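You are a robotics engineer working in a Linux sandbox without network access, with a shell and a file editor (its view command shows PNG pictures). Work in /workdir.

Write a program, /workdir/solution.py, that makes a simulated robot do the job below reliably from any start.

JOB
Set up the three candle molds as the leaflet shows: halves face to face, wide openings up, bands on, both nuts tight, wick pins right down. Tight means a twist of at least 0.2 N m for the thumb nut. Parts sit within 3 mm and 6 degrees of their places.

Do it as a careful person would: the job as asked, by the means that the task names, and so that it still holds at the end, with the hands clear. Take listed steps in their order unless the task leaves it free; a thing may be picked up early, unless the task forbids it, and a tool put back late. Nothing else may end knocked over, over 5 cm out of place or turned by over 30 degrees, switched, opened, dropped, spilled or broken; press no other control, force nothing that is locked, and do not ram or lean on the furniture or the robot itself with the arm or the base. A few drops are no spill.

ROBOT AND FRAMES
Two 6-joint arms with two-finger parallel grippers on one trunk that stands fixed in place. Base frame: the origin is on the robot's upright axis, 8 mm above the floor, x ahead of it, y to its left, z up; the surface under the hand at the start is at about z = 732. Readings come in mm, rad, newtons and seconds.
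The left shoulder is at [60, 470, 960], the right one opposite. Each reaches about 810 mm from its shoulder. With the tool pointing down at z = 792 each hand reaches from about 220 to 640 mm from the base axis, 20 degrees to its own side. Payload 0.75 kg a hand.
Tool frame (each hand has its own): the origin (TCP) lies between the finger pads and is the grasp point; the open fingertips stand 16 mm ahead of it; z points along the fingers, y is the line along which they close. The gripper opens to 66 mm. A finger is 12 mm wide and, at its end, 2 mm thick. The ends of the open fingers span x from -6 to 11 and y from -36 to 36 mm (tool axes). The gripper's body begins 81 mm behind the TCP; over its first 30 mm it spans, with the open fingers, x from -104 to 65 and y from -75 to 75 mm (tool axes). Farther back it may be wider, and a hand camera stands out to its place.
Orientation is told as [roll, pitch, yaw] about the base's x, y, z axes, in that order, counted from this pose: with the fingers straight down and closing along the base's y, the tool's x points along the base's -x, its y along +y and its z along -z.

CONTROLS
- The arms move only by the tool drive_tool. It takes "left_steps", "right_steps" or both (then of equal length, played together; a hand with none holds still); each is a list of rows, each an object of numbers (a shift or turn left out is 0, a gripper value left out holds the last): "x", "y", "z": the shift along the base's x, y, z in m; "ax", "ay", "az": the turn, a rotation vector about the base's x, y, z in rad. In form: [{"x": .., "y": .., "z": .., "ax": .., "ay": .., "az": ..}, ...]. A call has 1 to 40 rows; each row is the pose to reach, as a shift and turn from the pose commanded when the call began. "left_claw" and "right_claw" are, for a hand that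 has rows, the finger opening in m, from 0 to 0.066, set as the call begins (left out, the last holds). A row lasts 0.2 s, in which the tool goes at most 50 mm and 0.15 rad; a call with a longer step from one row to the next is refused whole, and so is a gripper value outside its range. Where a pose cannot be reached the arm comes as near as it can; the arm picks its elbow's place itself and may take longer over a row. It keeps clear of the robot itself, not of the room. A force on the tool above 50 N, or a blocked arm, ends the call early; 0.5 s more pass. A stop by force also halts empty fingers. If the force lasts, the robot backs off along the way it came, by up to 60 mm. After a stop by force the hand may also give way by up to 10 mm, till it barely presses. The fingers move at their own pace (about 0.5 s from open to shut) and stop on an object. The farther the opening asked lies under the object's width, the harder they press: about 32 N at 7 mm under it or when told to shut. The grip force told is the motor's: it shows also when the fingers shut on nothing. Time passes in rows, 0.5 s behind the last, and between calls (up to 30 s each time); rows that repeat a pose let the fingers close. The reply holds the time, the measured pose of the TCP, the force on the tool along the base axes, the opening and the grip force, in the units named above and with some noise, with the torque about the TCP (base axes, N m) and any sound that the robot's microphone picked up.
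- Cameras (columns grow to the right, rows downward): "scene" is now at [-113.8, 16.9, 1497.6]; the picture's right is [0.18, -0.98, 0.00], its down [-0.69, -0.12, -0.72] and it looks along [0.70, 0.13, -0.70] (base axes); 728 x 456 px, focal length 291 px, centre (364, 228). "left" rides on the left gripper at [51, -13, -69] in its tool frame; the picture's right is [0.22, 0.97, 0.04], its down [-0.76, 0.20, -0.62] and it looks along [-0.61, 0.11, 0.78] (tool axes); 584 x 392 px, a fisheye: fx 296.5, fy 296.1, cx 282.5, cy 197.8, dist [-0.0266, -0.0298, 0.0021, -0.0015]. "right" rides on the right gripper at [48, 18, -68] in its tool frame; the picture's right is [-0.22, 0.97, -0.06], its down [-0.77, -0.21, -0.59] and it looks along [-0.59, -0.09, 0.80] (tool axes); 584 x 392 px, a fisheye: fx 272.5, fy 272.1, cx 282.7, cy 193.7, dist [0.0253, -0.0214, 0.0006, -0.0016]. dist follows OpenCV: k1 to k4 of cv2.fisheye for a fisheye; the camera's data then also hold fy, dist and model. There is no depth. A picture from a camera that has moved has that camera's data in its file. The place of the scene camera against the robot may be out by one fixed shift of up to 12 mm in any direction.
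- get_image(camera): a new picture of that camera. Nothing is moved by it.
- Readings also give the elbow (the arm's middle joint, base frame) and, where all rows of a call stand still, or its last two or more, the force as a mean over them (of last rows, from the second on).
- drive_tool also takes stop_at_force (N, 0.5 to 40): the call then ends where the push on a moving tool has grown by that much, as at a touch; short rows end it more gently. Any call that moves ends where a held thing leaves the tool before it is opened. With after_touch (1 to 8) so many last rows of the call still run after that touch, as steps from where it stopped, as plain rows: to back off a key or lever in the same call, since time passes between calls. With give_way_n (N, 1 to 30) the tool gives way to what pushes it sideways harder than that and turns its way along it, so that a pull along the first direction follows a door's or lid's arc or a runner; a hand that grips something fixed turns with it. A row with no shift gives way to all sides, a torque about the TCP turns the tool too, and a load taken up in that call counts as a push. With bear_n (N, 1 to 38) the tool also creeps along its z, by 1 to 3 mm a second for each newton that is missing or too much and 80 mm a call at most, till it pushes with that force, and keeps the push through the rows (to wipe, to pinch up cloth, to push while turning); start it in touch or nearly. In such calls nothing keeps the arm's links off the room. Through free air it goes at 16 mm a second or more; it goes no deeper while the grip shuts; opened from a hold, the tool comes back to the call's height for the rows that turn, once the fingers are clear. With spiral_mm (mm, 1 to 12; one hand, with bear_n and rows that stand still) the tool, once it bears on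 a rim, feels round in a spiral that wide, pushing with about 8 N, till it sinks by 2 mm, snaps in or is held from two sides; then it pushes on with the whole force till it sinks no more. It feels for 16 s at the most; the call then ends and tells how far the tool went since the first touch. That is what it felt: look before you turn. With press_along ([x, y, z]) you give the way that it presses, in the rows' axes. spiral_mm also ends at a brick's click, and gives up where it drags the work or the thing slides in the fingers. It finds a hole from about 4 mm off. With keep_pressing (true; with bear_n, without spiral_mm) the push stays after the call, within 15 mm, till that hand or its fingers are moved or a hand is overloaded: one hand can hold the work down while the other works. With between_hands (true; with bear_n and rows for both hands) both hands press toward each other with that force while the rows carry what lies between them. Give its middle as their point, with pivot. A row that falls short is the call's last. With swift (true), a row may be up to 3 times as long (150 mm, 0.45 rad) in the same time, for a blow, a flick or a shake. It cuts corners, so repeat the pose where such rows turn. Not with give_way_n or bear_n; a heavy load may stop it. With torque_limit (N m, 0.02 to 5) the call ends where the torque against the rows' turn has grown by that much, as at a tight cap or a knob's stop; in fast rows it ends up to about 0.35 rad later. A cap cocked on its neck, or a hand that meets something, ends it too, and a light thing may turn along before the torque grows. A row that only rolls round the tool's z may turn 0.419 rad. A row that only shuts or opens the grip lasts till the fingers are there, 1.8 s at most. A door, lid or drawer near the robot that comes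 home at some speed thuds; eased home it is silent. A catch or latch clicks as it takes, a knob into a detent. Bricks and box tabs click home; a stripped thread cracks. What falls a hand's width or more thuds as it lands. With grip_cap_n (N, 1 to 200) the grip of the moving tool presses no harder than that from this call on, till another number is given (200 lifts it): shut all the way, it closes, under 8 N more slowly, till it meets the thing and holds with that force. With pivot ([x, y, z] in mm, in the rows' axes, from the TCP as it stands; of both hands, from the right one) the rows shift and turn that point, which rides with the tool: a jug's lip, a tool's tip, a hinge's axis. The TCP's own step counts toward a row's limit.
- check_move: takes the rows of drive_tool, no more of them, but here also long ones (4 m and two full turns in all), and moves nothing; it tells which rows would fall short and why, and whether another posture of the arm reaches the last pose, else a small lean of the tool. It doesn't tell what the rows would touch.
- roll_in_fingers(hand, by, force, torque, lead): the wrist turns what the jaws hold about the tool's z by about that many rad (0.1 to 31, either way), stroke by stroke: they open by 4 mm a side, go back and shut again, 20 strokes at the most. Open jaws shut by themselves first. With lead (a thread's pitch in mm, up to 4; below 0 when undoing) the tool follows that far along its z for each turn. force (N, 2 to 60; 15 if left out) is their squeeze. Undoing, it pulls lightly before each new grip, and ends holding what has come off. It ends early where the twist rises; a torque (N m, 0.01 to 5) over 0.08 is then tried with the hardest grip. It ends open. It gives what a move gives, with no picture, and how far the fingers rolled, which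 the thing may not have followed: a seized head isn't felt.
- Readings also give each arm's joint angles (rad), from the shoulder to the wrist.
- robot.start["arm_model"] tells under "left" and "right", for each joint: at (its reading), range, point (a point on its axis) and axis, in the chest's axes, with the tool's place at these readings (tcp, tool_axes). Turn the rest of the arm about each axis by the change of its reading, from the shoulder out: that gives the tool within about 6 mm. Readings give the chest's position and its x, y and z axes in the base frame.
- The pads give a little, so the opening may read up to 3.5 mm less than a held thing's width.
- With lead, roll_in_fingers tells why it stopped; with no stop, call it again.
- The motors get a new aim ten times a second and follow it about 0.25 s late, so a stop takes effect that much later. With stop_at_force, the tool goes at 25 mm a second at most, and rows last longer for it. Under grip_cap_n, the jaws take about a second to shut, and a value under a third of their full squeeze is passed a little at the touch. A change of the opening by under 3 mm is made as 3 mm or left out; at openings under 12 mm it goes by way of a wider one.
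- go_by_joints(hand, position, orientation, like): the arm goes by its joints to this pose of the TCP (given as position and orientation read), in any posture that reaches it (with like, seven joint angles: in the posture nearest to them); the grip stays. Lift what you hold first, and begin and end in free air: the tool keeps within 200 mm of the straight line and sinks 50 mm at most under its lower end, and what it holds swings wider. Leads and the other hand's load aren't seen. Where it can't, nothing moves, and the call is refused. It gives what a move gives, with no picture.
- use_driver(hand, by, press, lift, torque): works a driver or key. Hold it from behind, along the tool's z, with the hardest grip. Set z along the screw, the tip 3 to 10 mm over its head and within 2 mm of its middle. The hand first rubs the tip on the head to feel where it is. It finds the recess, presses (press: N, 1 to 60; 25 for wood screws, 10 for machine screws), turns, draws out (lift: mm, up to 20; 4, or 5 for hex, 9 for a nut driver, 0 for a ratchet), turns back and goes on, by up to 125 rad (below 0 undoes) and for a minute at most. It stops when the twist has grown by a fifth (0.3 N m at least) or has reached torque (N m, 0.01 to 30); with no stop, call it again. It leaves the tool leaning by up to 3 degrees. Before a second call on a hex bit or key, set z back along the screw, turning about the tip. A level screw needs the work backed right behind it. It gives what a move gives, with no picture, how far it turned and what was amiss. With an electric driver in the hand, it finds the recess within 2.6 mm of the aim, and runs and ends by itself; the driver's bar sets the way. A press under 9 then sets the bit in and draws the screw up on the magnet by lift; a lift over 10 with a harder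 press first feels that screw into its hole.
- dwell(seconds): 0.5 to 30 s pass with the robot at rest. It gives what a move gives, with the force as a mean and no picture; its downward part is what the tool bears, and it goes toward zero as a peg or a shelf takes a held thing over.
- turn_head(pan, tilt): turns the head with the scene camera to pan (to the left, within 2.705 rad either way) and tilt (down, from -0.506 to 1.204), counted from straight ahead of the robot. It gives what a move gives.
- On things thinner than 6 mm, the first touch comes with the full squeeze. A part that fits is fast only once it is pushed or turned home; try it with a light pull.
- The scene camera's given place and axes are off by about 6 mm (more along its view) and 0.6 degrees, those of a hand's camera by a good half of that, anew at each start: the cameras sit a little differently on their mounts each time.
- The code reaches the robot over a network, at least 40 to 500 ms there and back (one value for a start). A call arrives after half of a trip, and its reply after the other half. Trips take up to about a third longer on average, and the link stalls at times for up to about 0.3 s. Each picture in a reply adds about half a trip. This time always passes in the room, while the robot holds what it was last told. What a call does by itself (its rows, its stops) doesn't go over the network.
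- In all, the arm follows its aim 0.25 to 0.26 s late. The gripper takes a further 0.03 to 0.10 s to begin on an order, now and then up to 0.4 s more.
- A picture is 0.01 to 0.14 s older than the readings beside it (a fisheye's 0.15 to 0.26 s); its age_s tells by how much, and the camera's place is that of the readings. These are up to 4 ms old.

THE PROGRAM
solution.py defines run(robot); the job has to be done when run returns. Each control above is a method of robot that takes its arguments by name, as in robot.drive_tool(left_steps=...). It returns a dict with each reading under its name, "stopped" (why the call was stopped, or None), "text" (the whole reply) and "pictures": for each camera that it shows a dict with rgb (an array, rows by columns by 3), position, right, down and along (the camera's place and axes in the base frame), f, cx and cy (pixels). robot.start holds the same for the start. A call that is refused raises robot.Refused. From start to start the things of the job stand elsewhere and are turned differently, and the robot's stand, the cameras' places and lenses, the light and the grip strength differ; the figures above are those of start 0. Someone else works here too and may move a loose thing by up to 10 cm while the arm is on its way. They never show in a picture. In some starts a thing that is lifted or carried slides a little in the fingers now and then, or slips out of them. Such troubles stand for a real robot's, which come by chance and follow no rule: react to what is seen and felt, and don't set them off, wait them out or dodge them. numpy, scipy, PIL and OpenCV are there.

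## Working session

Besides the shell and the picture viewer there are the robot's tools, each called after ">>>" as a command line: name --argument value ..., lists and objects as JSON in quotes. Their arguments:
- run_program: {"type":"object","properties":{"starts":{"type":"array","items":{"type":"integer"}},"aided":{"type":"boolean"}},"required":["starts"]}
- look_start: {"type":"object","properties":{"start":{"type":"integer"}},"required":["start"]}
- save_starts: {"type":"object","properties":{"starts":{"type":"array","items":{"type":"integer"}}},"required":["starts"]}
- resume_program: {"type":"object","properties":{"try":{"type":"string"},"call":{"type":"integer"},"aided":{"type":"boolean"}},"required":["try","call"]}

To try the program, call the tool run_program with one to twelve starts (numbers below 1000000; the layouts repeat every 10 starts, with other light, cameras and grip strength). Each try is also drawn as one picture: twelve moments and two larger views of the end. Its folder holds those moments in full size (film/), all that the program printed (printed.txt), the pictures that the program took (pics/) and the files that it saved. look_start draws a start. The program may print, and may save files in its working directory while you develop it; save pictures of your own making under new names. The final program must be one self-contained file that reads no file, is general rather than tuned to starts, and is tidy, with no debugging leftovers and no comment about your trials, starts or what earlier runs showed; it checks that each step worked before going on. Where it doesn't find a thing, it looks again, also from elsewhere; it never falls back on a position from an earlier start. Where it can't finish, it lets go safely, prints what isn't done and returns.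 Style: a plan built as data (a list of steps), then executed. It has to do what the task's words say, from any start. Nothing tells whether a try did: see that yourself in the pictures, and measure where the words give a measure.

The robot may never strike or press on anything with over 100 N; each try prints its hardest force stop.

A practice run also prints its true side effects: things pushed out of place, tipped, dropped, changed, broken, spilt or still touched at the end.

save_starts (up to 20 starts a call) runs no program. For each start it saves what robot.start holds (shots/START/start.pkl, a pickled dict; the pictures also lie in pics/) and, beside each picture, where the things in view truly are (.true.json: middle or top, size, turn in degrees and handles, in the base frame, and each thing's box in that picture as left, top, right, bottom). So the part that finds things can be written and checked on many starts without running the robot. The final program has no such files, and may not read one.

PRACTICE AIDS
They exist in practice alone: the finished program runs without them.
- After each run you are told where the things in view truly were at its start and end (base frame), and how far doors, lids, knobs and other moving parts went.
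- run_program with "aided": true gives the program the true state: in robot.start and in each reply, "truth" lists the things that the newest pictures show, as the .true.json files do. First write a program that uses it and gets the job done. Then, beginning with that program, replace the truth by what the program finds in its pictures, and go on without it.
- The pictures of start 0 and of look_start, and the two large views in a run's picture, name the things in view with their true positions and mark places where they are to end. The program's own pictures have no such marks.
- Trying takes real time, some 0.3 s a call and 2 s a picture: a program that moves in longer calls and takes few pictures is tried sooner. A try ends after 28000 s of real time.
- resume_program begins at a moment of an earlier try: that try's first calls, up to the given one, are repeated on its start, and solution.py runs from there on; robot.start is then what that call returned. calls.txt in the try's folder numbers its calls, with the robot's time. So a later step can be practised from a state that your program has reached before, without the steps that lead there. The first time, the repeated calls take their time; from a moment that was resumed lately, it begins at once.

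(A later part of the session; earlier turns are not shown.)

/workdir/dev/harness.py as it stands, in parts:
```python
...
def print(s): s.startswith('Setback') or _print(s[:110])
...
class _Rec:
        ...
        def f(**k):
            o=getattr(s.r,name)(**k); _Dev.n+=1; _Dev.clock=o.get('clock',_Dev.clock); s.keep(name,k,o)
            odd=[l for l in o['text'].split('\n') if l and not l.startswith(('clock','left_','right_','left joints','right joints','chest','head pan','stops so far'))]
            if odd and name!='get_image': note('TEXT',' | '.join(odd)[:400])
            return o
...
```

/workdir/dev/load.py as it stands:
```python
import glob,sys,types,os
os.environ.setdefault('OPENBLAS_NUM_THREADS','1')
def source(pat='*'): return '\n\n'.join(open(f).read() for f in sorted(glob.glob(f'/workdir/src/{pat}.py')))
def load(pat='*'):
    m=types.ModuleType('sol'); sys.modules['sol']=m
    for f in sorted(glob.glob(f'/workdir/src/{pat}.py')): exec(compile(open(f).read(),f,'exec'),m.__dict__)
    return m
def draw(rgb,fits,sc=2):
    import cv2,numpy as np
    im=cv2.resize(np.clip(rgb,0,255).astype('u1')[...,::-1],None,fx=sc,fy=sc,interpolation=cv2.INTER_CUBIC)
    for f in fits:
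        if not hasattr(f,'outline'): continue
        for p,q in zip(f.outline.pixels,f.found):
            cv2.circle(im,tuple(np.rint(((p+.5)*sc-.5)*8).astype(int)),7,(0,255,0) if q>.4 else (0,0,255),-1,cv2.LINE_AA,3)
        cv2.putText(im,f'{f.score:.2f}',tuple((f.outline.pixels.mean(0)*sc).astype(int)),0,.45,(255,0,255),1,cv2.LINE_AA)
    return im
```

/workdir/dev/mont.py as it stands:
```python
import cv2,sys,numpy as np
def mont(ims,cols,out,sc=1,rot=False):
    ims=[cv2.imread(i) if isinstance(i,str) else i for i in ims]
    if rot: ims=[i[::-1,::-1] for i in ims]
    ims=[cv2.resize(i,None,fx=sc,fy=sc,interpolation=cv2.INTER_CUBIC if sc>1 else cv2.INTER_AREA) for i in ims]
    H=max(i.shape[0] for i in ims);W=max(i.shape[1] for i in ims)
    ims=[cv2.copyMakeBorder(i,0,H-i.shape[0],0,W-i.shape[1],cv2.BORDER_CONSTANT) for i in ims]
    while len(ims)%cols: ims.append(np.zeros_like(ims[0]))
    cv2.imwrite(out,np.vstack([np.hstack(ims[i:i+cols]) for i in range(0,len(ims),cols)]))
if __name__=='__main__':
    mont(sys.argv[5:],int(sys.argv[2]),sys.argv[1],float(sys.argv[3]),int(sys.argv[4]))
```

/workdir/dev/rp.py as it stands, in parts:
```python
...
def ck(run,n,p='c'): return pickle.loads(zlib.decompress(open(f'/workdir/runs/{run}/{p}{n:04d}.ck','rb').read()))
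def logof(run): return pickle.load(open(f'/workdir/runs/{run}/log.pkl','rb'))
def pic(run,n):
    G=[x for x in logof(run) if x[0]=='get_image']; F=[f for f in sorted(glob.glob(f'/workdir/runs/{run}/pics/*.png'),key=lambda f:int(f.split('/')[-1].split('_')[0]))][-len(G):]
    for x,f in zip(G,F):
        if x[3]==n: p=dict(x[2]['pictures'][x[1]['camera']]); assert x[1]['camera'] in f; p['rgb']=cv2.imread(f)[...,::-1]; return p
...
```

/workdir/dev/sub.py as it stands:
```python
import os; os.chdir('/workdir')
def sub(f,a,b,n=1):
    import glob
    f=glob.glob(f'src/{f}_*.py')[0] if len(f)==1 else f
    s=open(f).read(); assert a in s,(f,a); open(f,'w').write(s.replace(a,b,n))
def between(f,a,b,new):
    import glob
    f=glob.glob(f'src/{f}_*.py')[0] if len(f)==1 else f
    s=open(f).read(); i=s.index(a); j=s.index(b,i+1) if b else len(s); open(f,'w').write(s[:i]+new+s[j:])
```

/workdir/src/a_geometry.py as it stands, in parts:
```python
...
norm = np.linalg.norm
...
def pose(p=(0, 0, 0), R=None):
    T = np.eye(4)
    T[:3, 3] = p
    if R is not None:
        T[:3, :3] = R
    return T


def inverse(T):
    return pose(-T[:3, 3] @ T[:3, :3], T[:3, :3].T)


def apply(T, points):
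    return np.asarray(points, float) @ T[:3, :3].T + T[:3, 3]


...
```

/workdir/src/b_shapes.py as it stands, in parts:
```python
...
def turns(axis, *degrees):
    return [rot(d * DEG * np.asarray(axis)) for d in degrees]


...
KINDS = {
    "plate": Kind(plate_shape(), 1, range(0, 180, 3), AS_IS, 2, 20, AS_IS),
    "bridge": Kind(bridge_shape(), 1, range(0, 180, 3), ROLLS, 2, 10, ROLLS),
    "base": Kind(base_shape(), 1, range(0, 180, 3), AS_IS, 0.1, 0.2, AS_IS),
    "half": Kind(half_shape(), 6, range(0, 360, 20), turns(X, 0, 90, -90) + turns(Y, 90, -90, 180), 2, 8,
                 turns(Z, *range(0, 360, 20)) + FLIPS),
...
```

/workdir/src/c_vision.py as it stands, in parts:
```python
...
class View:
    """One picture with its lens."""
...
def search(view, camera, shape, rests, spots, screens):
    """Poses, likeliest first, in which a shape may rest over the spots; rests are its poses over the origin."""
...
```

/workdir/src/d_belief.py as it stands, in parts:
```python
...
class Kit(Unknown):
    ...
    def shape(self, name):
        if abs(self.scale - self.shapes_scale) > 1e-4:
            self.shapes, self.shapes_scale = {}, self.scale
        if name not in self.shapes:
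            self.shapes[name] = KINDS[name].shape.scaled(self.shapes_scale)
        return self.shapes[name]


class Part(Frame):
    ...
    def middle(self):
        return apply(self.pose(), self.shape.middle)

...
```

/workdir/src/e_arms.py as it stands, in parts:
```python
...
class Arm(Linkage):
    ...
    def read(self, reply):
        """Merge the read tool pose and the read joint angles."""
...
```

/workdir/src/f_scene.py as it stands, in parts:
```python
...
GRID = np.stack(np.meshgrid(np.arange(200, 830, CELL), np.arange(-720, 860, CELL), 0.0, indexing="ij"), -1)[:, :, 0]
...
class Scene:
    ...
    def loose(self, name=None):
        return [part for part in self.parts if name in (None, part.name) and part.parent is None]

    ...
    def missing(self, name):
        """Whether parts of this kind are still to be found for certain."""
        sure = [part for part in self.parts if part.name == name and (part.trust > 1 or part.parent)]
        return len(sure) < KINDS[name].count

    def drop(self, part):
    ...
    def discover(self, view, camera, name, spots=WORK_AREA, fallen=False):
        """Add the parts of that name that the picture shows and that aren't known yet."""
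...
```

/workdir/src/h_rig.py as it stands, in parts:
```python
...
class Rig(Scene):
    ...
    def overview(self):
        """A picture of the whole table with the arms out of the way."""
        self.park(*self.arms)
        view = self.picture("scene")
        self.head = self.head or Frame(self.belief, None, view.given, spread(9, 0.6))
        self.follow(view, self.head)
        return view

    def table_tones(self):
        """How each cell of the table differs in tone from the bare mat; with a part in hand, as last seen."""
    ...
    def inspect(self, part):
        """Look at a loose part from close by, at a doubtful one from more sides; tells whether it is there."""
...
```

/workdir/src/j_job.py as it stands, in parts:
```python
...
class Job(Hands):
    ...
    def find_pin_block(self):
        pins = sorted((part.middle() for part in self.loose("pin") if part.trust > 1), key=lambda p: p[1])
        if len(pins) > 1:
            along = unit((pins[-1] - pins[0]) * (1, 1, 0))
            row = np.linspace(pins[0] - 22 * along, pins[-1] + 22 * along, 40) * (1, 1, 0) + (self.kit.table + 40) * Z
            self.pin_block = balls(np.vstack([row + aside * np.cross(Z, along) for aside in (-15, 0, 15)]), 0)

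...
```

View /workdir/v/a.jpg

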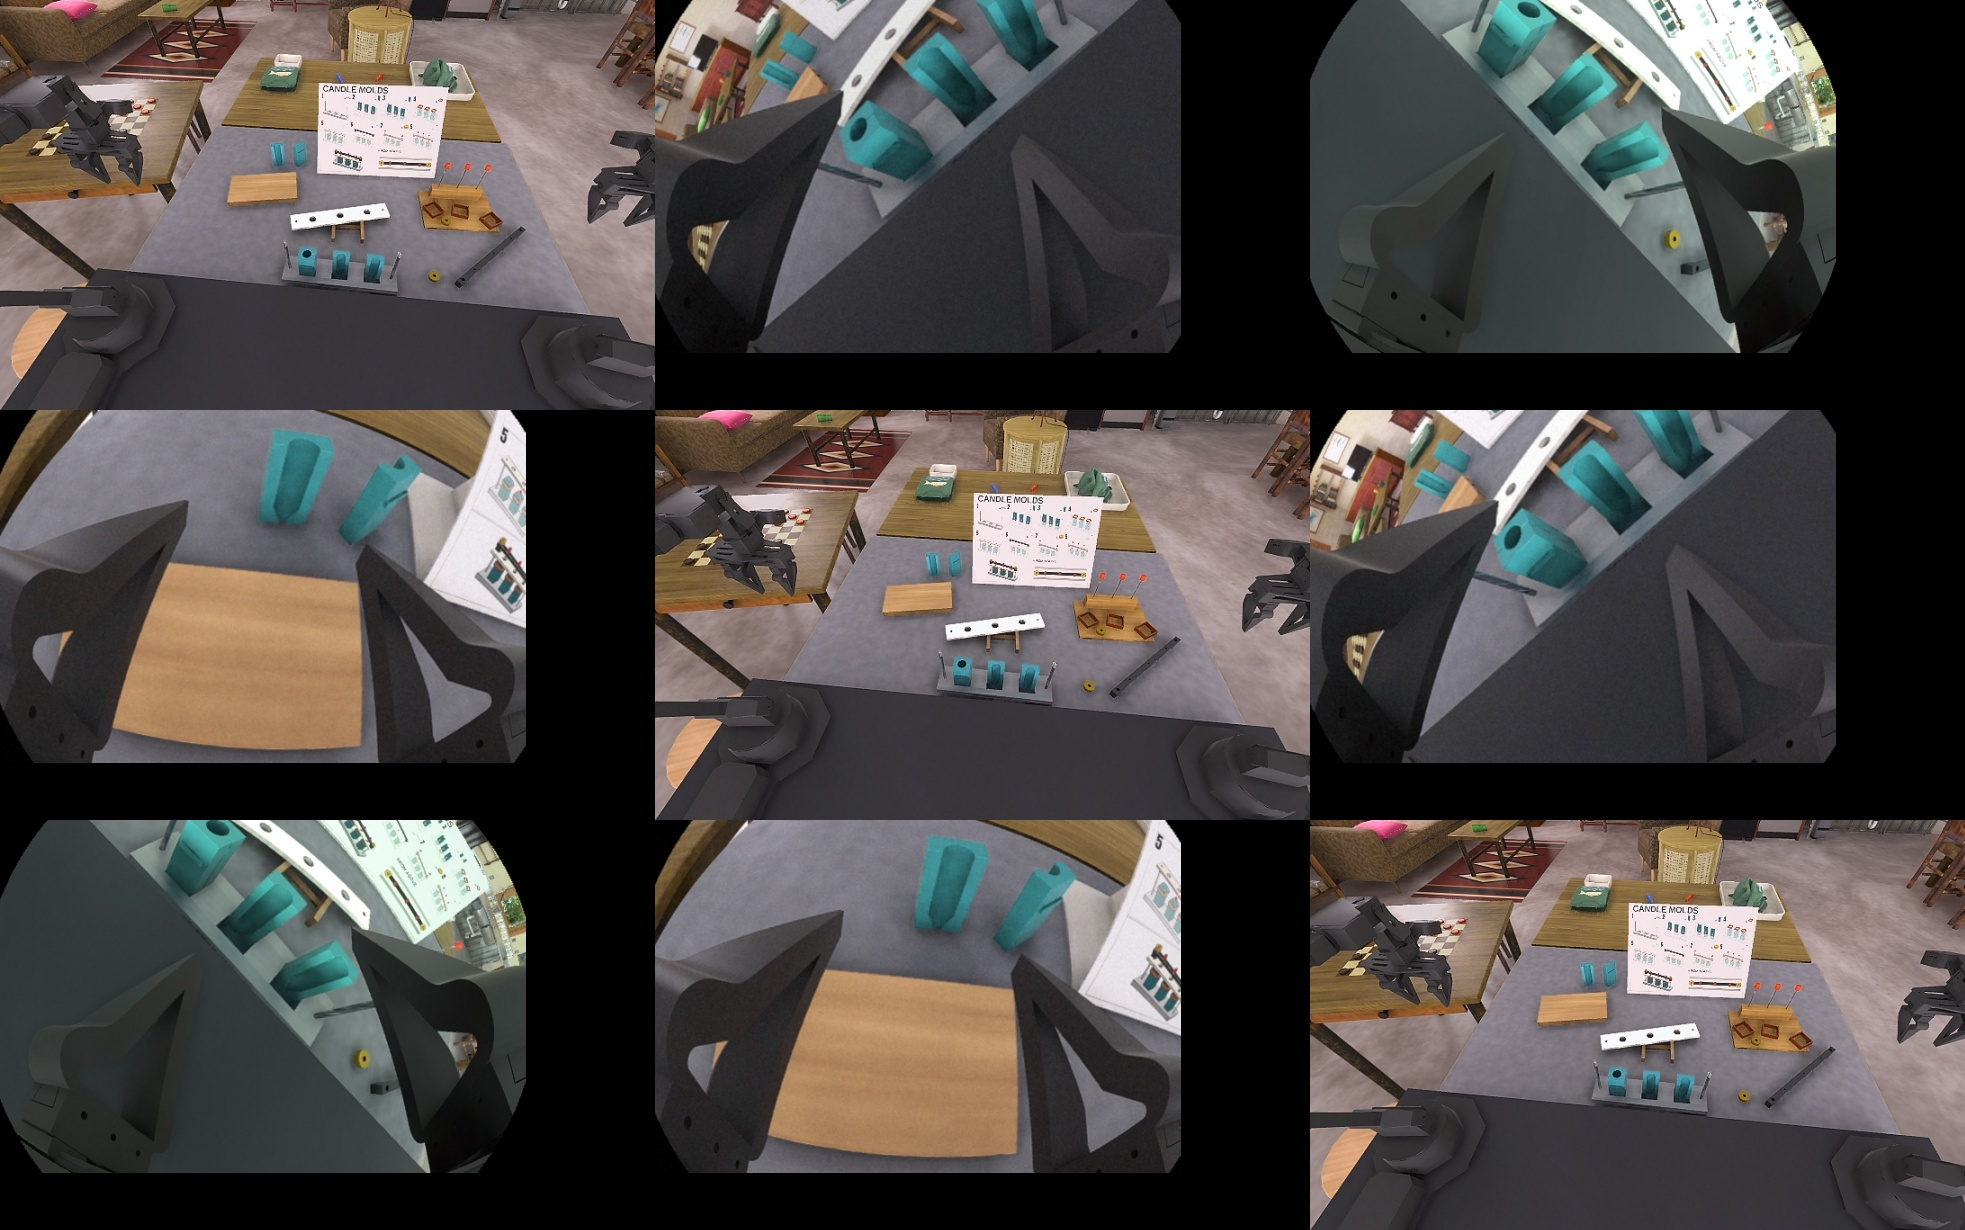

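```bash
cd /workdir && cat > dev/t_leaf.py <<'E'
from rp import *
import re,os
rows=[]
for d in sorted(glob.glob('/workdir/runs/0[34]*')):
    try: t=open(d+'/trace.txt').read()
    except Exception: continue
    g=re.search(r'^(\d+) \d+s ===== 1 ',t,re.M)
    if not g: continue
    try: j=ck(os.path.basename(d),int(g[1])); T=j.tones; assert T is not None and T.shape[:2]==GRID.shape[:2]
    except Exception as e: continue
    behind = apply(inverse(j.base.pose()), GRID)[..., 1] > 55
    def wall(white):
        R = max(turns(Z, *range(-20, 21)), key=lambda R: (white @ R[:, 0] < (white @ R[:, 0]).min() + 14).sum())
        x, y, _ = (white @ R).T
        ends = y[x < x.min() + 30].min() - 8, y[x < x.min() + 30].max() + 8
        return (np.array([(x.min()-6,e,0) for e in ends])@R.T)[:,:2].ravel().round().astype(int)
    M=ndimage.binary_opening((T[..., 2] > 0.25) & behind, iterations=2)
    M2=ndimage.binary_opening((T[..., 2] > 0.25) & (T[...,0]<0.06) & behind, iterations=2)
    L,n=ndimage.label(M2); big=L==1+np.bincount(L.ravel(),minlength=2)[1:].argmax()
    s=int(d.split('start')[1])
    rows.append((s%10,s,wall(GRID[M]),wall(GRID[big]) if big.any() else None,M.sum(),big.sum(),np.percentile(T[M][:,0],[50,95]).round(3),np.median(T[big][:,2]).round(2)))
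for r in sorted(rows,key=lambda r:r[:2]): print(*r)
E
cd dev && python3 t_leaf.py
```

```text
0 40 [740 -85 784 331] [740 -85 771 202] 324 260 [0.01 0.02] 0.56
0 50 [724 -85 768 331] [725 -85 755 194] 279 211 [-0.01  0.01] 0.53
0 60 [755 -78 787 282] [763  10 780 202] 161 100 [0.01 0.01] 0.43
0 70 [754 -93 784 187] [754 -93 784 187] 168 168 [0.01 0.02] 0.46
0 80 [745 -93 786 298] [745 -93 786 298] 313 313 [0.01 0.01] 0.5
0 100 [ 758 -101  789  154] [ 758 -101  789  154] 180 180 [0.   0.01] 0.75
1 31 [ 716 -126  753  291] [724 -38 739 139] 296 149 [0.   0.01] 0.48
1 41 [ 736 -125  779  291] [747 -30 763 146] 238 108 [0.02 0.02] 0.51
1 51 [ 724 -142  760  267] [732 -54 748 130] 352 176 [-0.01  0.  ] 0.53
1 61 [ 740 -134  770  290] [747 -38 760 146] 257 129 [-0.01  0.01] 0.52
1 71 [ 736 -142  772  274] [747 -45 763 138] 236 118 [0.   0.01] 0.46
1 81 [ 751 -134  788  290] [ 751 -134  788  290] 324 324 [-0.01 -0.  ] 0.63
1 91 [ 740 -133  785  290] [ 743 -133  772  146] 315 237 [0.   0.01] 0.48
1 101 [ 733 -125  775  275] [746  31 769 126] 174 65 [0.01 0.01] 0.37
2 42 [ 698 -322  675  126] [ 683 -183  691  -30] 681 384 [-0.03 -0.01] 0.52
2 52 [ 677 -313  669  136] [ 667 -167  675  -15] 829 493 [0.   0.02] 0.65
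2 62 [ 680 -305  665  135] [ 680 -305  665  135] 903 884 [0.01 0.02] 0.64
2 72 [ 677 -337  661  119] [ 677 -337  661  119] 963 936 [0.03 0.04] 0.66
2 82 [ 669 -305  654  135] [ 665 -177  654  135] 871 776 [0.02 0.02] 0.54
2 92 [ 685 -313  669  143] [ 675 -175  683  -22] 730 424 [0.02 0.03] 0.47
2 102 [ 711 -334  590  348] [ 694 -321  686  136] 764 735 [0.   0.03] 0.64
3 43 [ 683 -238  724  226] [ 684 -238  708   34] 607 328 [0.01 0.03] 0.62
3 53 [ 711 -230  744  234] [ 709 -229  732   42] 464 302 [0.01 0.02] 0.68
3 63 [ 677 -222  709  242] [ 677 -222  695   42] 667 504 [0.02 0.02] 0.53
3 73 [ 720 -222  745  258] [ 717 -222  737   58] 404 271 [0.02 0.02] 0.54
3 93 [ 705 -229  746  243] [ 703 -229  732   43] 426 279 [0.01 0.02] 0.52
4 44 [641  70 620 463] [713  49 618 457] 1034 859 [0.   0.02] 0.55
4 54 [656  79 636 463] [747  55 632 455] 714 654 [0.02 0.02] 0.52
4 64 [645  71 624 479] [728  59 617 472] 963 820 [0.03 0.03] 0.57
4 74 [664  63 656 472] [745  49 649 465] 758 649 [0.01 0.02] 0.51
4 84 [645 111 633 471] [756  55 624 462] 656 638 [0.01 0.02] 0.49
4 94 [658  70 637 471] [738  48 634 465] 807 714 [0.01 0.02] 0.47
5 45 [ 670 -110  700  322] [ 763 -137  683  144] 623 334 [0.04 0.04] 0.43
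5 55 [678 127 722 335] [698 222 722 335] 217 111 [0.01 0.02] 0.29
5 65 [685 -54 712 330] [700 204 718 333] 289 136 [0.01 0.02] 0.47
5 75 [ 693 -110  724  330] [715 210 724 330] 339 127 [0.01 0.02] 0.52
5 85 [ 707 -109  746  339] [ 708 -110  724   74] 333 126 [0.01 0.02] 0.49
5 85 [ 707 -109  746  339] [ 708 -110  724   74] 333 126 [0.01 0.02] 0.49
5 95 [ 689 -110  720  330] [ 691 -111  701   74] 530 146 [0.03 0.03] 0.55
6 56 [ 719 -149  772  284] [ 719 -149  760  188] 394 331 [0.01 0.04] 0.69
6 66 [ 719 -139  779  292] [ 722 -140  757  147] 274 238 [-0.    0.01] 0.53
6 76 [ 707 -154  776  277] [ 713 -156  747  124] 324 279 [0.02 0.03] 0.47
6 96 [ 726 -157  780  276] [ 724 -156  763  123] 246 207 [-0.02  0.  ] 0.47
7 47 [722 -64 722 352] [722 -64 722 352] 471 471 [-0.01  0.  ] 0.59
7 57 [721 -64 729 345] [721 -63 731 233] 345 270 [-0.03 -0.01] 0.44
7 67 [701 -55 715 353] [701  26 716 234] 354 200 [-0.  0.] 0.45
7 77 [709 -56 716 353] [711  16 714 240] 315 192 [-0.01  0.  ] 0.49
7 87 [717 -71 733 385] [716   2 732 225] 305 203 [0.01 0.01] 0.51
7 87 [718 -64 726 385] [716   9 724 225] 289 194 [0.01 0.01] 0.51
7 97 [724 -72 732 384] [724 -72 731 337] 409 394 [0.02 0.03] 0.51
8 48 [ 750 -154  725  327] [ 750 -154  725  327] 546 542 [0.03 0.03] 0.61
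8 58 [ 753 -145  736  335] [754 -65 742 159] 289 163 [0.01 0.01] 0.39
8 68 [ 756 -145  731  326] [741  33 747 161] 275 105 [0.01 0.01] 0.37
8 78 [ 744 -153  727  327] [741 -73 733 167] 470 269 [0.01 0.01] 0.51
8 98 [ 747 -138  723  334] [744 -57 733 167] 384 195 [0.02 0.02] 0.49
8 108 [ 750 -161  733  311] [743 -79 746 145] 299 172 [-0.    0.01] 0.41
9 39 [ 742 -216  750  209] [ 742 -216  747   57] 380 284 [0.01 0.03] 0.58
9 59 [ 730 -216  730  208] [ 726 -215  730   57] 430 302 [-0.01  0.01] 0.62
9 69 [ 753 -223  760  209] [ 749 -222  763   50] 352 257 [0.01 0.02] 0.67
9 79 [ 732 -207  747  209] [ 732 -207  741   57] 285 195 [0.   0.01] 0.46
9 89 [ 762 -216  762  208] [ 758 -216  762   49] 332 247 [-0.03 -0.01] 0.47
9 99 [ 746 -192  746  224] [ 742 -192  746   73] 373 271 [0.01 0.02] 0.55
```

```bash
cd /workdir && python3 - <<'E'
s=open('dev/t_leaf.py').read()
a=s.index("    M2="); b=s.index("    s=int(")
s=s[:a]+"""    bright=(T[...,2]>0.25)&behind
    big=ndimage.binary_opening(bright&(T[...,0]<np.median(T[bright,0])+0.05),iterations=2)
    wood=ndimage.binary_opening((T[...,0]>0.06)&(GRID[...,0]<700),iterations=2)
"""+s[b:]
s=s.replace("np.percentile(T[M][:,0],[50,95]).round(3),np.median(T[big][:,2]).round(2)","(np.percentile(T[wood][:,0],5)-np.median(T[bright,0])).round(2),np.percentile(T[wood][:,2],90).round(2)")
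s=s.replace("print(*r)","print(*r) if np.abs(r[2]-r[3]).max()>5 else None")+"\nprint(np.sort([r[-2] for r in rows])[:8],np.sort([r[-1] for r in rows])[-8:],np.sort([r[5] for r in rows])[:8])"
open('dev/t_leaf.py','w').write(s)
E
cd dev && python3 t_leaf.py
```

```text
2 102 [ 711 -334  590  348] [ 694 -321  686  136] 764 734 0.08 0.26
[0.05 0.06 0.06 0.06 0.06 0.07 0.07 0.07] [0.18 0.19 0.2  0.21 0.21 0.22 0.26 0.27] [161 168 174 180 217 236 238 246]
```

```bash
cd /workdir && sed -i 's/bright=(T\[...,2\]>0.25)&behind/bright=(T[...,2]>0.45*np.percentile(T[behind,2],98))\&behind/; s/np.median(T\[bright,0\])+0.05/np.median(T[bright,0])+0.04/' dev/t_leaf.py && cd dev && python3 t_leaf.py; cat > t_pins.py <<'E'
from rp import *
import re,os,time
m.note=lambda *a:0
for d in sorted(glob.glob('/workdir/runs/04[168]*')):
    run=os.path.basename(d); t=open(d+'/trace.txt').read()
    g=re.search(r'^(\d+) \d+s ===== 1 ',t,re.M)
    if not g: continue
    j=ck(run,int(g[1])); n=[x[3] for x in logof(run) if x[0]=='get_image' and x[1]['camera']=='scene'][1]
    if not isinstance(j.mirages,dict): j.mirages={k:[] for k in KINDS}
    was=[p.middle() for p in j.loose('pin') if p.trust>1]
    for p in j.loose('pin'): j.drop(p)
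    t0=time.time(); f=j.discover(View(pic(run,n)),j.head,'pin')
    print(run,len(was),[(int(min(norm(p.middle()-w) for w in was)),round(float(x.score),2)) for p,x in f.items()],round(time.time()-t0,1))
E
python3 t_pins.py
```

```text
0 60 [755 -78 787 282] [755 -78 788 298] 161 189 0.09 0.02
0 70 [754 -93 784 187] [753 -93 788 242] 168 222 0.08 0.1
0 100 [ 758 -101  789  154] [ 762 -101  788  146] 180 170 0.11 0.21
1 81 [ 751 -134  788  290] [ 751 -134  787  274] 324 305 0.09 0.16
1 101 [ 733 -125  775  275] [ 729 -141  773  275] 174 259 0.08 -0.03
2 102 [ 711 -334  590  348] [ 699 -321  683  135] 764 689 0.08 0.26
4 64 [645  71 624 479] [645  78 624 479] 963 946 0.06 0.1
4 74 [664  63 656 472] [664  55 656 472] 758 759 0.07 0.08
4 84 [645 111 633 471] [651 111 632 471] 656 710 0.07 0.09
5 45 [ 670 -110  700  322] [ 669 -118  700  322] 623 686 0.05 0.07
5 55 [678 127 722 335] [ 677 -110  707  322] 217 557 0.07 0.0
5 65 [685 -54 712 330] [ 680 -110  711  330] 289 330 0.08 0.05
5 95 [ 689 -110  720  330] [ 689 -110  719  322] 530 469 0.07 0.02
7 67 [701 -55 715 353] [702 -56 710 401] 354 430 0.08 -0.13
8 58 [ 753 -145  736  335] [ 773 -474  731  334] 289 348 0.07 -0.0
8 68 [ 756 -145  731  326] [ 750 -145  733  335] 275 331 0.08 -0.07
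8 108 [ 750 -161  733  311] [ 745 -161  737  319] 299 335 0.09 -0.05
9 69 [ 753 -223  760  209] [ 762 -224  762  208] 352 336 0.08 0.17
9 89 [ 762 -216  762  208] [ 748 -215  763  209] 332 334 0.12 -0.04
[0.05 0.06 0.06 0.06 0.06 0.07 0.07 0.07] [0.18 0.19 0.2  0.21 0.21 0.22 0.26 0.27] [170 189 222 238 259 262 280 281]
041_start82 3 [(9, 0.86), (7, 0.83), (7, 0.82)] 0.7
041_start84 3 [(2, 0.86), (6, 0.85), (5, 0.84)] 0.5
041_start85 3 [(5, 0.87), (4, 0.85), (13, 0.87)] 0.6
041_start87 3 [(5, 0.86), (5, 0.84), (5, 0.79)] 0.5
041_start89 3 [(10, 0.85), (5, 0.83), (9, 0.82)] 0.5
041_start91 3 [(7, 0.87), (6, 0.87), (6, 0.81)] 0.3
046_start100 3 [(4, 0.86), (5, 0.84), (5, 0.79)] 0.6
046_start101 3 [(7, 0.84), (7, 0.82), (5, 0.82)] 0.4
046_start92 2 [(68, 0.87), (7, 0.86), (6, 0.8)] 0.5
046_start93 3 [(6, 0.85), (7, 0.82), (7, 0.81)] 0.6
046_start94 3 [(6, 0.82), (7, 0.81), (7, 0.77)] 0.5
046_start95 3 [(4, 0.88), (4, 0.85), (5, 0.84)] 0.6
046_start96 3 [(7, 0.88), (6, 0.85), (5, 0.83)] 0.5
046_start97 3 [(7, 0.87), (7, 0.83), (6, 0.81)] 0.4
046_start98 2 [(64, 0.82), (10, 0.79), (5, 0.78)] 0.7
046_start99 3 [(8, 0.86), (6, 0.85), (7, 0.83)] 0.5
048_start102 3 [(8, 0.86), (7, 0.84), (7, 0.84)] 0.5
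048_start108 2 [(64, 0.85), (5, 0.83), (5, 0.81)] 0.5
```

```bash
cd /workdir && sed -i 's/0.45\*np.percentile(T\[behind,2\],98)/min(0.25,0.55*np.percentile(T[behind,2],98))/' dev/t_leaf.py && cd dev && python3 t_leaf.py; cd ..; python3 - <<'E'
import sys; sys.path.insert(0,'dev')
from sub import sub
sub('j',"""        behind = apply(inverse(self.base.pose()), GRID)[..., 1] > 55
        white = GRID[ndimage.binary_opening((self.table_tones()[..., 2] > 0.25) & behind, iterations=2)]
""","""        redness, _, brightness = np.moveaxis(self.table_tones(), -1, 0)
        behind = apply(inverse(self.base.pose()), GRID)[..., 1] > 55
        bright = behind & (brightness > np.clip(0.55 * np.percentile(brightness[behind], 98), 0.1, 0.25))
        white = GRID[ndimage.binary_opening(bright & (redness < np.median(redness[bright]) + 0.04), iterations=2)]
""")
sub('j',"""    def find_pin_block(self):
        pins = sorted((part.middle() for part in self.loose("pin") if part.trust > 1), key=lambda p: p[1])
""","""    def find_pin_block(self):
        \"\"\"The pins stand in a row in a wooden block, high enough to be caught by a passing hand.\"\"\"
        if self.missing("pin"):
            self.discover(self.overview(), self.head, "pin")
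        for part in self.loose("pin"):
            if part in self.parts and part.trust < 2:
                self.inspect(part)
        pins = sorted((part.middle() for part in self.loose("pin")), key=lambda p: p[1])
""")
sub('h',"""        if not self.loose(name):
            self.discover(self.overview(), self.head, name, fallen=True)
""","""        for fallen in (False, True):
            if not self.loose(name):
                self.discover(self.overview(), self.head, name, fallen=fallen)
""")
sub('f',"not (at_the_back and KINDS[name].count == 1)",'(name == "half" or not at_the_back)')
E
grep -n "at_the_back" src/f_scene.py
```

```text
0 60 [755 -78 787 282] [755 -78 788 290] 161 181 0.08 0.02
1 101 [ 733 -125  775  275] [ 731 -133  774  276] 174 216 0.08 -0.03
2 102 [ 711 -334  590  348] [ 694 -321  686  136] 764 727 0.08 0.26
5 55 [678 127 722 335] [ 678 -110  708  322] 217 445 0.07 0.0
8 108 [ 750 -161  733  311] [ 750 -161  733  319] 299 307 0.09 -0.05
[0.05 0.06 0.06 0.06 0.06 0.07 0.07 0.07] [0.18 0.19 0.2  0.21 0.21 0.22 0.26 0.27] [168 180 181 216 236 238 246 257]
202:        at_the_back = x > WORK_AREA[-1, 0] - 70 or any(wall.distance(place[None]) < 0 for wall in self.walls)
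204:                and (name == "half" or not at_the_back)
```

View /workdir/runs/047_start109/film.png

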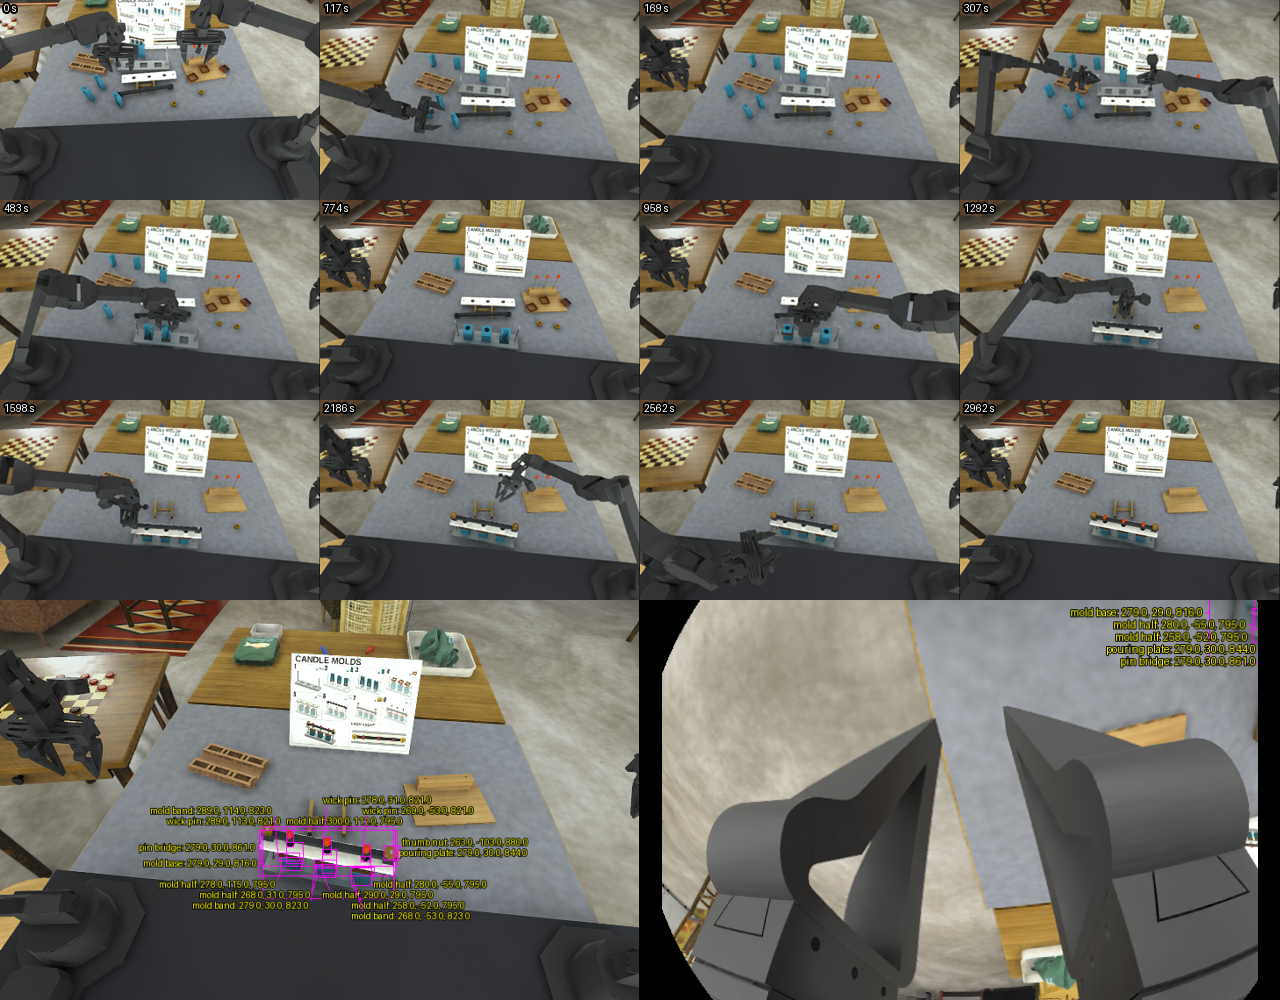

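```bash
cd /workdir && cat > dev/t_pics.py <<'E'
"""t_pics.py RUN t0 t1: pictures of a final run between two times"""
import sys,glob,json,os
d='/workdir/runs/'+sys.argv[1]
C=[l.split() for l in open(d+'/calls.txt') if 'get_image' in l]
F=sorted(glob.glob(d+'/pics/*.png'),key=lambda f:int(os.path.basename(f).split('_')[0]))[-len(C):]
for c,f in zip(C,F):
    if float(sys.argv[2])<=float(c[1])<=float(sys.argv[3]):
        j=json.load(open(f[:-3]+'json')); print(c[0],c[1],os.path.basename(f)[:-4],[round(x) for x in j['position']],end='; ')
E
python3 dev/t_pics.py 047_start109 1800 2330; sed -n '/^class Fit/,/^def search/p' src/c_vision.py
```

```text
772 1833.2 826_right [268, -73, 968]; 800 1876.6 855_right [269, -73, 964]; 814 1902.0 869_right [280, -168, 968]; 817 1908.5 872_right [313, -106, 1013]; 846 1946.7 901_right [270, -74, 966]; 874 1989.6 930_right [270, -74, 964]; 889 2015.0 945_right [286, -168, 967]; 892 2025.2 948_right [274, -149, 971]; 896 2035.3 952_left [263, 98, 1012]; 946 2095.7 1003_left [306, 138, 964]; 954 2120.1 1011_left [118, 76, 988]; 957 2135.2 1014_right [89, -48, 987]; 961 2153.9 1018_left [189, 42, 1126]; 963 2172.3 1020_left [225, 43, 1052]; 966 2185.9 1024_right [435, -24, 983]; 968 2194.0 1026_right [246, -204, 930]; 974 2206.6 1032_left [314, 121, 1014]; 986 2221.8 1044_left [307, 118, 966]; 991 2235.5 1049_left [301, 271, 932]; 996 2248.0 1054_right [310, -86, 1010]; 1018 2274.6 1076_right [311, -116, 966]; 1024 2291.0 1082_right [267, -105, 976]; 1029 2306.4 1088_left [121, 38, 989]; 1032 2323.3 1091_right [100, 37, 990]; class Fit:
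    """A shape's pose in the camera frame, refined from a guess by pulling its outline onto edges.

    score is the share of the outline that lies on fitting edges, extent the outline's length in pixels,
    share how much of it is in plain sight, and information the inverse covariance from the picture alone.
    """

    def __init__(self, view, shape, prior, cov, screens, start=None, reach=6):
        self.T = prior if start is None else start
        self.score = self.extent = self.share = self.surprise = 0.0
        stiffness = block_diag(np.linalg.inv(cov), 1 / 0.25 ** 2)
        for width, blurs in ((reach + 3, np.geomspace(reach / 1.6, 1.2, 6)), (4, (1.5, 1.2, 1)), (3, (0.9, 0.8, 0.8))):
            outline = Outline(view, shape, self.T, screens)
            if outline.count < 8:
                return
            offsets, quality = outline.edges(view, width)
            J = np.c_[outline.jacobian, outline.border]
            strayed = np.r_[log(inverse(prior) @ self.T), 0]
            step = np.zeros(7)
            for blur in blurs:
                pull = quality * np.exp(-0.5 * ((offsets - (J @ step)[:, None]) / blur) ** 2)
                sharp = pull ** 2 + 1e-12
                target = (sharp * offsets).sum(1) / sharp.sum(1)
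                found = pull.max(1)
                weight = outline.weight * found / (found + 0.25) / 2.0
                normal, right = (J.T * weight) @ J, (J.T * weight) @ target
                step = np.linalg.solve(normal + stiffness, right - stiffness @ strayed)
            self.T = self.T @ exp(step)
        right = right - normal @ step - stiffness[6] * step[6]
        through = normal[:6, 6] / (normal[6, 6] + stiffness[6, 6])
        self.information = normal[:6, :6] - np.outer(through, normal[6, :6])
        self.gradient = right[:6] - through * right[6]
        self.extent, self.share = outline.weight.sum(), outline.share
        self.score = outline.weight @ np.minimum(1.3 * found, 1) / self.extent
        strayed = log(inverse(prior) @ self.T)
        self.surprise = strayed @ stiffness[:6, :6] @ strayed
        self.outline, self.found = outline, found  # DEV

    def merit(self):
        return self.score - 0.004 * self.surprise

    def good(self):
        return self.merit() > KEEP_SCORE and self.surprise < 30


def peaks(scores, least):
    """The shifts (right, down) at which a square map of scores has peaks, best first, with their scores."""
    rows, cols = np.nonzero((scores == ndimage.maximum_filter(scores, 5)) & (scores > least))
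    return [(np.array([cols[i], rows[i]]) - len(scores) // 2, scores[rows[i], cols[i]])
            for i in np.argsort(-scores[rows, cols])]


def match(view, shape, prior, cov, screens, restarts=0):
    """The best fit within what the covariance allows: from shifts across the picture, then from random poses."""
    screens = in_the_way(screens, apply(prior, shape.points))
    outline = Outline(view, shape, prior, screens)
    if outline.count < 8:
        return Fit(view, shape, prior, cov, screens)
    flow = outline.flow.mean(0)
    wander = flow @ cov @ flow.T + 0.25 * np.eye(2)
    gain = cov @ flow.T @ np.linalg.inv(wander)
    left = np.einsum("ni,ij,nj->n", outline.jacobian, cov - gain @ flow @ cov, outline.jacobian)
    reach = int(np.clip(2 + 1.5 * np.sqrt(left.mean()), 3, 12))
    span = int(min(3.5 * np.sqrt(wander.diagonal().max()), WIDEST_SHIFT))
    starts = [prior]
    if span > 3:
        shifts = np.stack(np.meshgrid(*[np.arange(-span, span + 1)] * 2), -1)
        scores = outline.scores(view, span) - 0.004 * (shifts @ np.linalg.inv(wander) * shifts).sum(-1)
        likely = peaks(scores, scores.max() - 0.1 - span / 1000)[:4 + span // 10]
        starts = [prior @ exp(gain @ shift) for shift, _ in likely]
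    best = max((Fit(view, shape, prior, cov, screens, start, reach) for start in starts), key=Fit.merit)
    for number, step in enumerate(chance.multivariate_normal(np.zeros(6), cov, restarts, check_valid="ignore")):
        if best.score > 0.95 - 0.3 * number / restarts:
            break
        start, width = (prior @ exp(step * (number > 0)), reach) if number % 2 == 0 else (best.T @ exp(step / 5), 3)
        best = max(best, Fit(view, shape, prior, cov, screens, start, width if number else 3), key=Fit.merit)
    return best


def search(view, camera, shape, rests, spots, screens):
```

```bash
cd /workdir && python3 dev/t_pics.py 047_start109 2330 2620; P=runs/047_start109/pics; python3 dev/mont.py v/a.jpg 3 0.9 0 $P/948_right.png $P/952_left.png $P/1003_left.png $P/1026_right.png $P/1044_left.png $P/1082_right.png
```

```text
1035 2337.5 1094_right [266, -108, 974]; 1040 2353.4 1099_left [120, 41, 990]; 1043 2370.4 1102_right [99, 34, 987]; 1046 2384.4 1105_right [268, -107, 978]; 1051 2401.1 1110_left [76, 115, 1044]; 1053 2420.2 1112_left [124, 41, 995]; 1056 2437.0 1116_right [99, 36, 986]; 1059 2451.2 1119_right [268, -105, 975]; 1064 2467.2 1124_left [119, 36, 989]; 1067 2484.2 1127_right [100, 39, 988]; 1070 2498.4 1130_right [266, -109, 973]; 1075 2514.4 1135_left [122, 40, 988]; 1078 2531.4 1138_right [96, 35, 987]; 1081 2545.6 1141_right [267, -107, 976]; 1086 2562.1 1147_left [78, 114, 1043]; 1088 2580.9 1149_left [122, 36, 990]; 1091 2597.7 1152_right [100, 33, 988]; 1094 2611.8 1155_right [265, -102, 978]; 
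```

View /workdir/v/a.jpg

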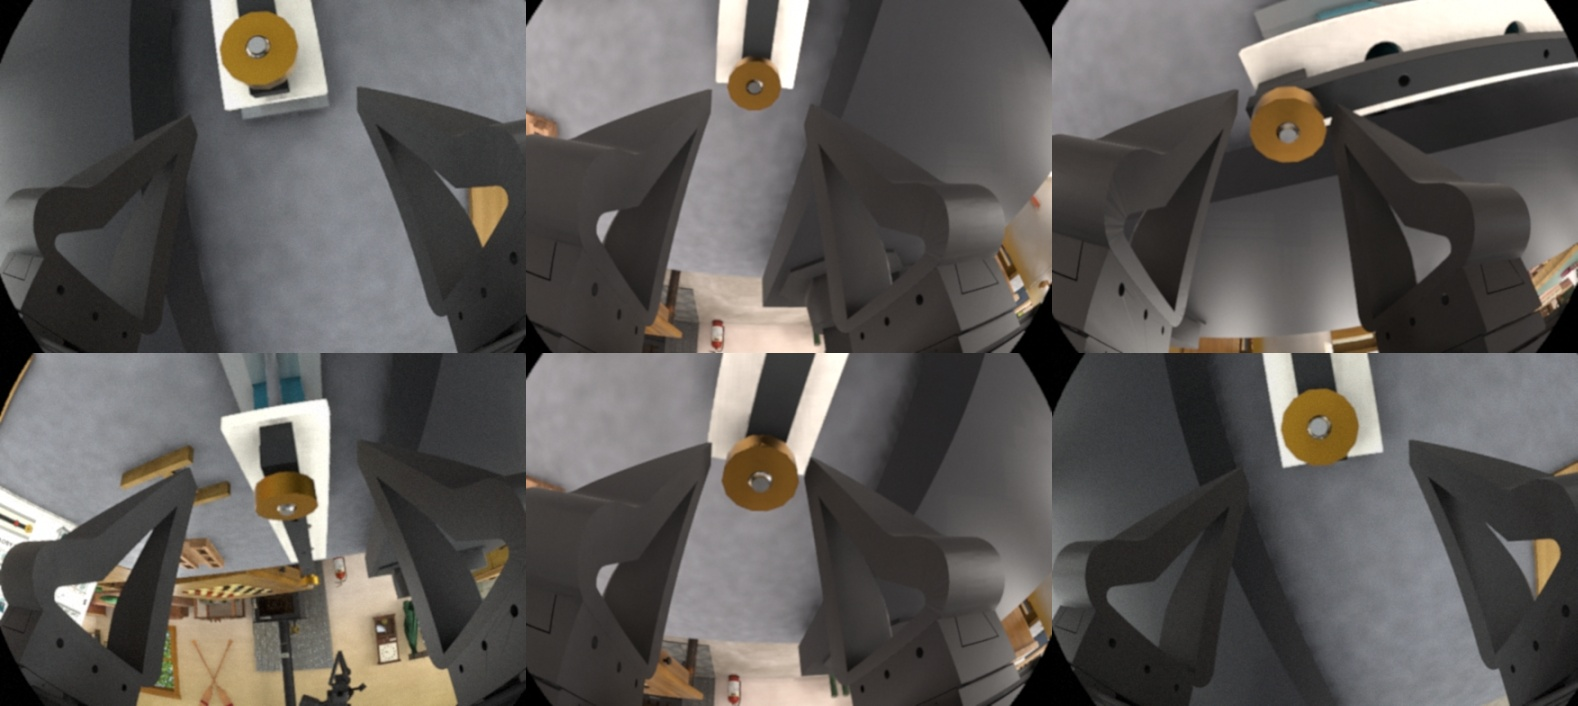

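```bash
cd /workdir && awk '$1>=896 && $1<=956 {printf "%s:%s ", $1,$2}' runs/047_start109/calls.txt; echo; cat runs/047_start109/pics/1003_left.json | tr -d ' \n' | cut -c1-150; echo;  cat runs/047_start109/pics/952_left.json | tr -d ' \n' | cut -c1-150; echo; P=runs/047_start109/pics; python3 dev/mont.py v/a.jpg 3 0.9 0 $P/1011_left.png $P/1014_right.png $P/1018_left.png; sed -n '/^class Linkage/,$p' src/a_geometry.py
```

```text
896:2035.3 897:2036.5 898:2038.9 899:2041.2 900:2042.4 901:2043.5 902:2044.7 903:2046.0 904:2047.3 905:2048.6 906:2049.9 907:2051.2 908:2052.5 909:2053.8 910:2055.1 911:2056.4 912:2057.7 913:2059.0 914:2060.3 915:2061.6 916:2063.0 917:2064.3 918:2065.6 919:2066.7 920:2067.7 921:2068.8 922:2070.0 923:2071.1 924:2072.2 925:2073.3 926:2074.3 927:2075.4 928:2076.5 929:2077.6 930:2078.7 931:2079.8 932:2080.9 933:2082.0 934:2083.1 935:2084.2 936:2085.3 937:2086.4 938:2087.4 939:2088.5 940:2089.6 941:2090.7 942:2091.8 943:2092.9 944:2094.0 945:2095.5 946:2095.7 947:2103.9 948:2105.4 949:2107.0 950:2108.6 951:2110.4 952:2115.5 953:2119.9 954:2120.1 955:2126.2 956:2135.1 
{"position":[306.4,137.9,964.3],"right":[-0.1562,-0.9851,0.0724],"down":[-0.6962,0.1618,0.6993],"along":[-0.7006,0.0588,-0.7111],"f":286.8,"cx":282.8,

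{"position":[262.8,97.8,1012.5],"right":[-0.9529,-0.2749,0.1284],"down":[-0.1226,0.7361,0.6657],"along":[-0.2775,0.6186,-0.735],"f":286.8,"cx":282.8,"

class Linkage:
    """Waist, shoulder, elbow, forearm roll, wrist pitch and tool roll of one arm."""

    AXES = (Z, Y, Y, Z, Y, Z)

    def __init__(self, start, side):
        model = start["arm_model"][side]
        points = np.array(model["point"])
        self.shoulder = points[1] + np.round(start["chest position"])
        self.upper = norm(points[3] - points[1])
        self.fore = norm(points[5] - points[3])
        self.hand = norm(model["tcp"] - points[5])
        self.bend = angle(points[3] - points[1], Z) - model["at"][1]
        self.limits = np.delete(model["range"], 2, axis=0)
        self.links = [0 * Z, self.upper * rot(self.bend * Y) @ Z, self.fore * Z, 0 * Z, 0 * Z, self.hand * Z]

    def chain(self, q):
        """The tool pose, the joints' places and the joints' axes."""
        p, R = self.shoulder, np.eye(3)
        places, axes = [], []
        for value, axis, link in zip(q, self.AXES, self.links):
            places.append(p)
            axes.append(R @ axis)
            R = R @ rot(value * axis)
            p = p + R @ link
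        return pose(p, R), np.array(places), np.array(axes)

    def forward(self, q):
        return self.chain(q)[0]

    def motion(self, q):
        """How the tool moves, in its own frame, with each joint."""
        T, places, axes = self.chain(q)
        return np.c_[np.cross(axes, T[:3, 3] - places) @ T[:3, :3], axes @ T[:3, :3]].T

    def joints(self, T):
        """Elbow-up joint angles for a tool pose; a pose out of reach gives a straight elbow."""
        wrist = T[:3, 3] - self.hand * T[:3, 2] - self.shoulder
        span = max(norm(wrist), 50.0)
        slope = angle(wrist, Z)
        a, b = self.upper, self.fore
        upper = slope - np.arccos(min(1, (a * a + span * span - b * b) / (2 * a * span)))
        fore = slope + np.arccos(min(1, (b * b + span * span - a * a) / (2 * b * span)))
        M = (rot(heading(wrist) * Z) @ rot(fore * Y)).T @ T[:3, :3]
        return np.array([heading(wrist), upper - self.bend, fore - upper + self.bend,
                         heading(M[:, 2]), angle(M[:, 2], Z), np.arctan2(M[2, 1], -M[2, 0])])

    def slack(self, q):
        """How far (rad) the joints are from their ends, a straight elbow and a straight wrist."""
        return min((q - self.limits[:, 0]).min(), (self.limits[:, 1] - q).min(),
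                   q[2] - self.bend - 0.15, q[4] - 0.15)
```

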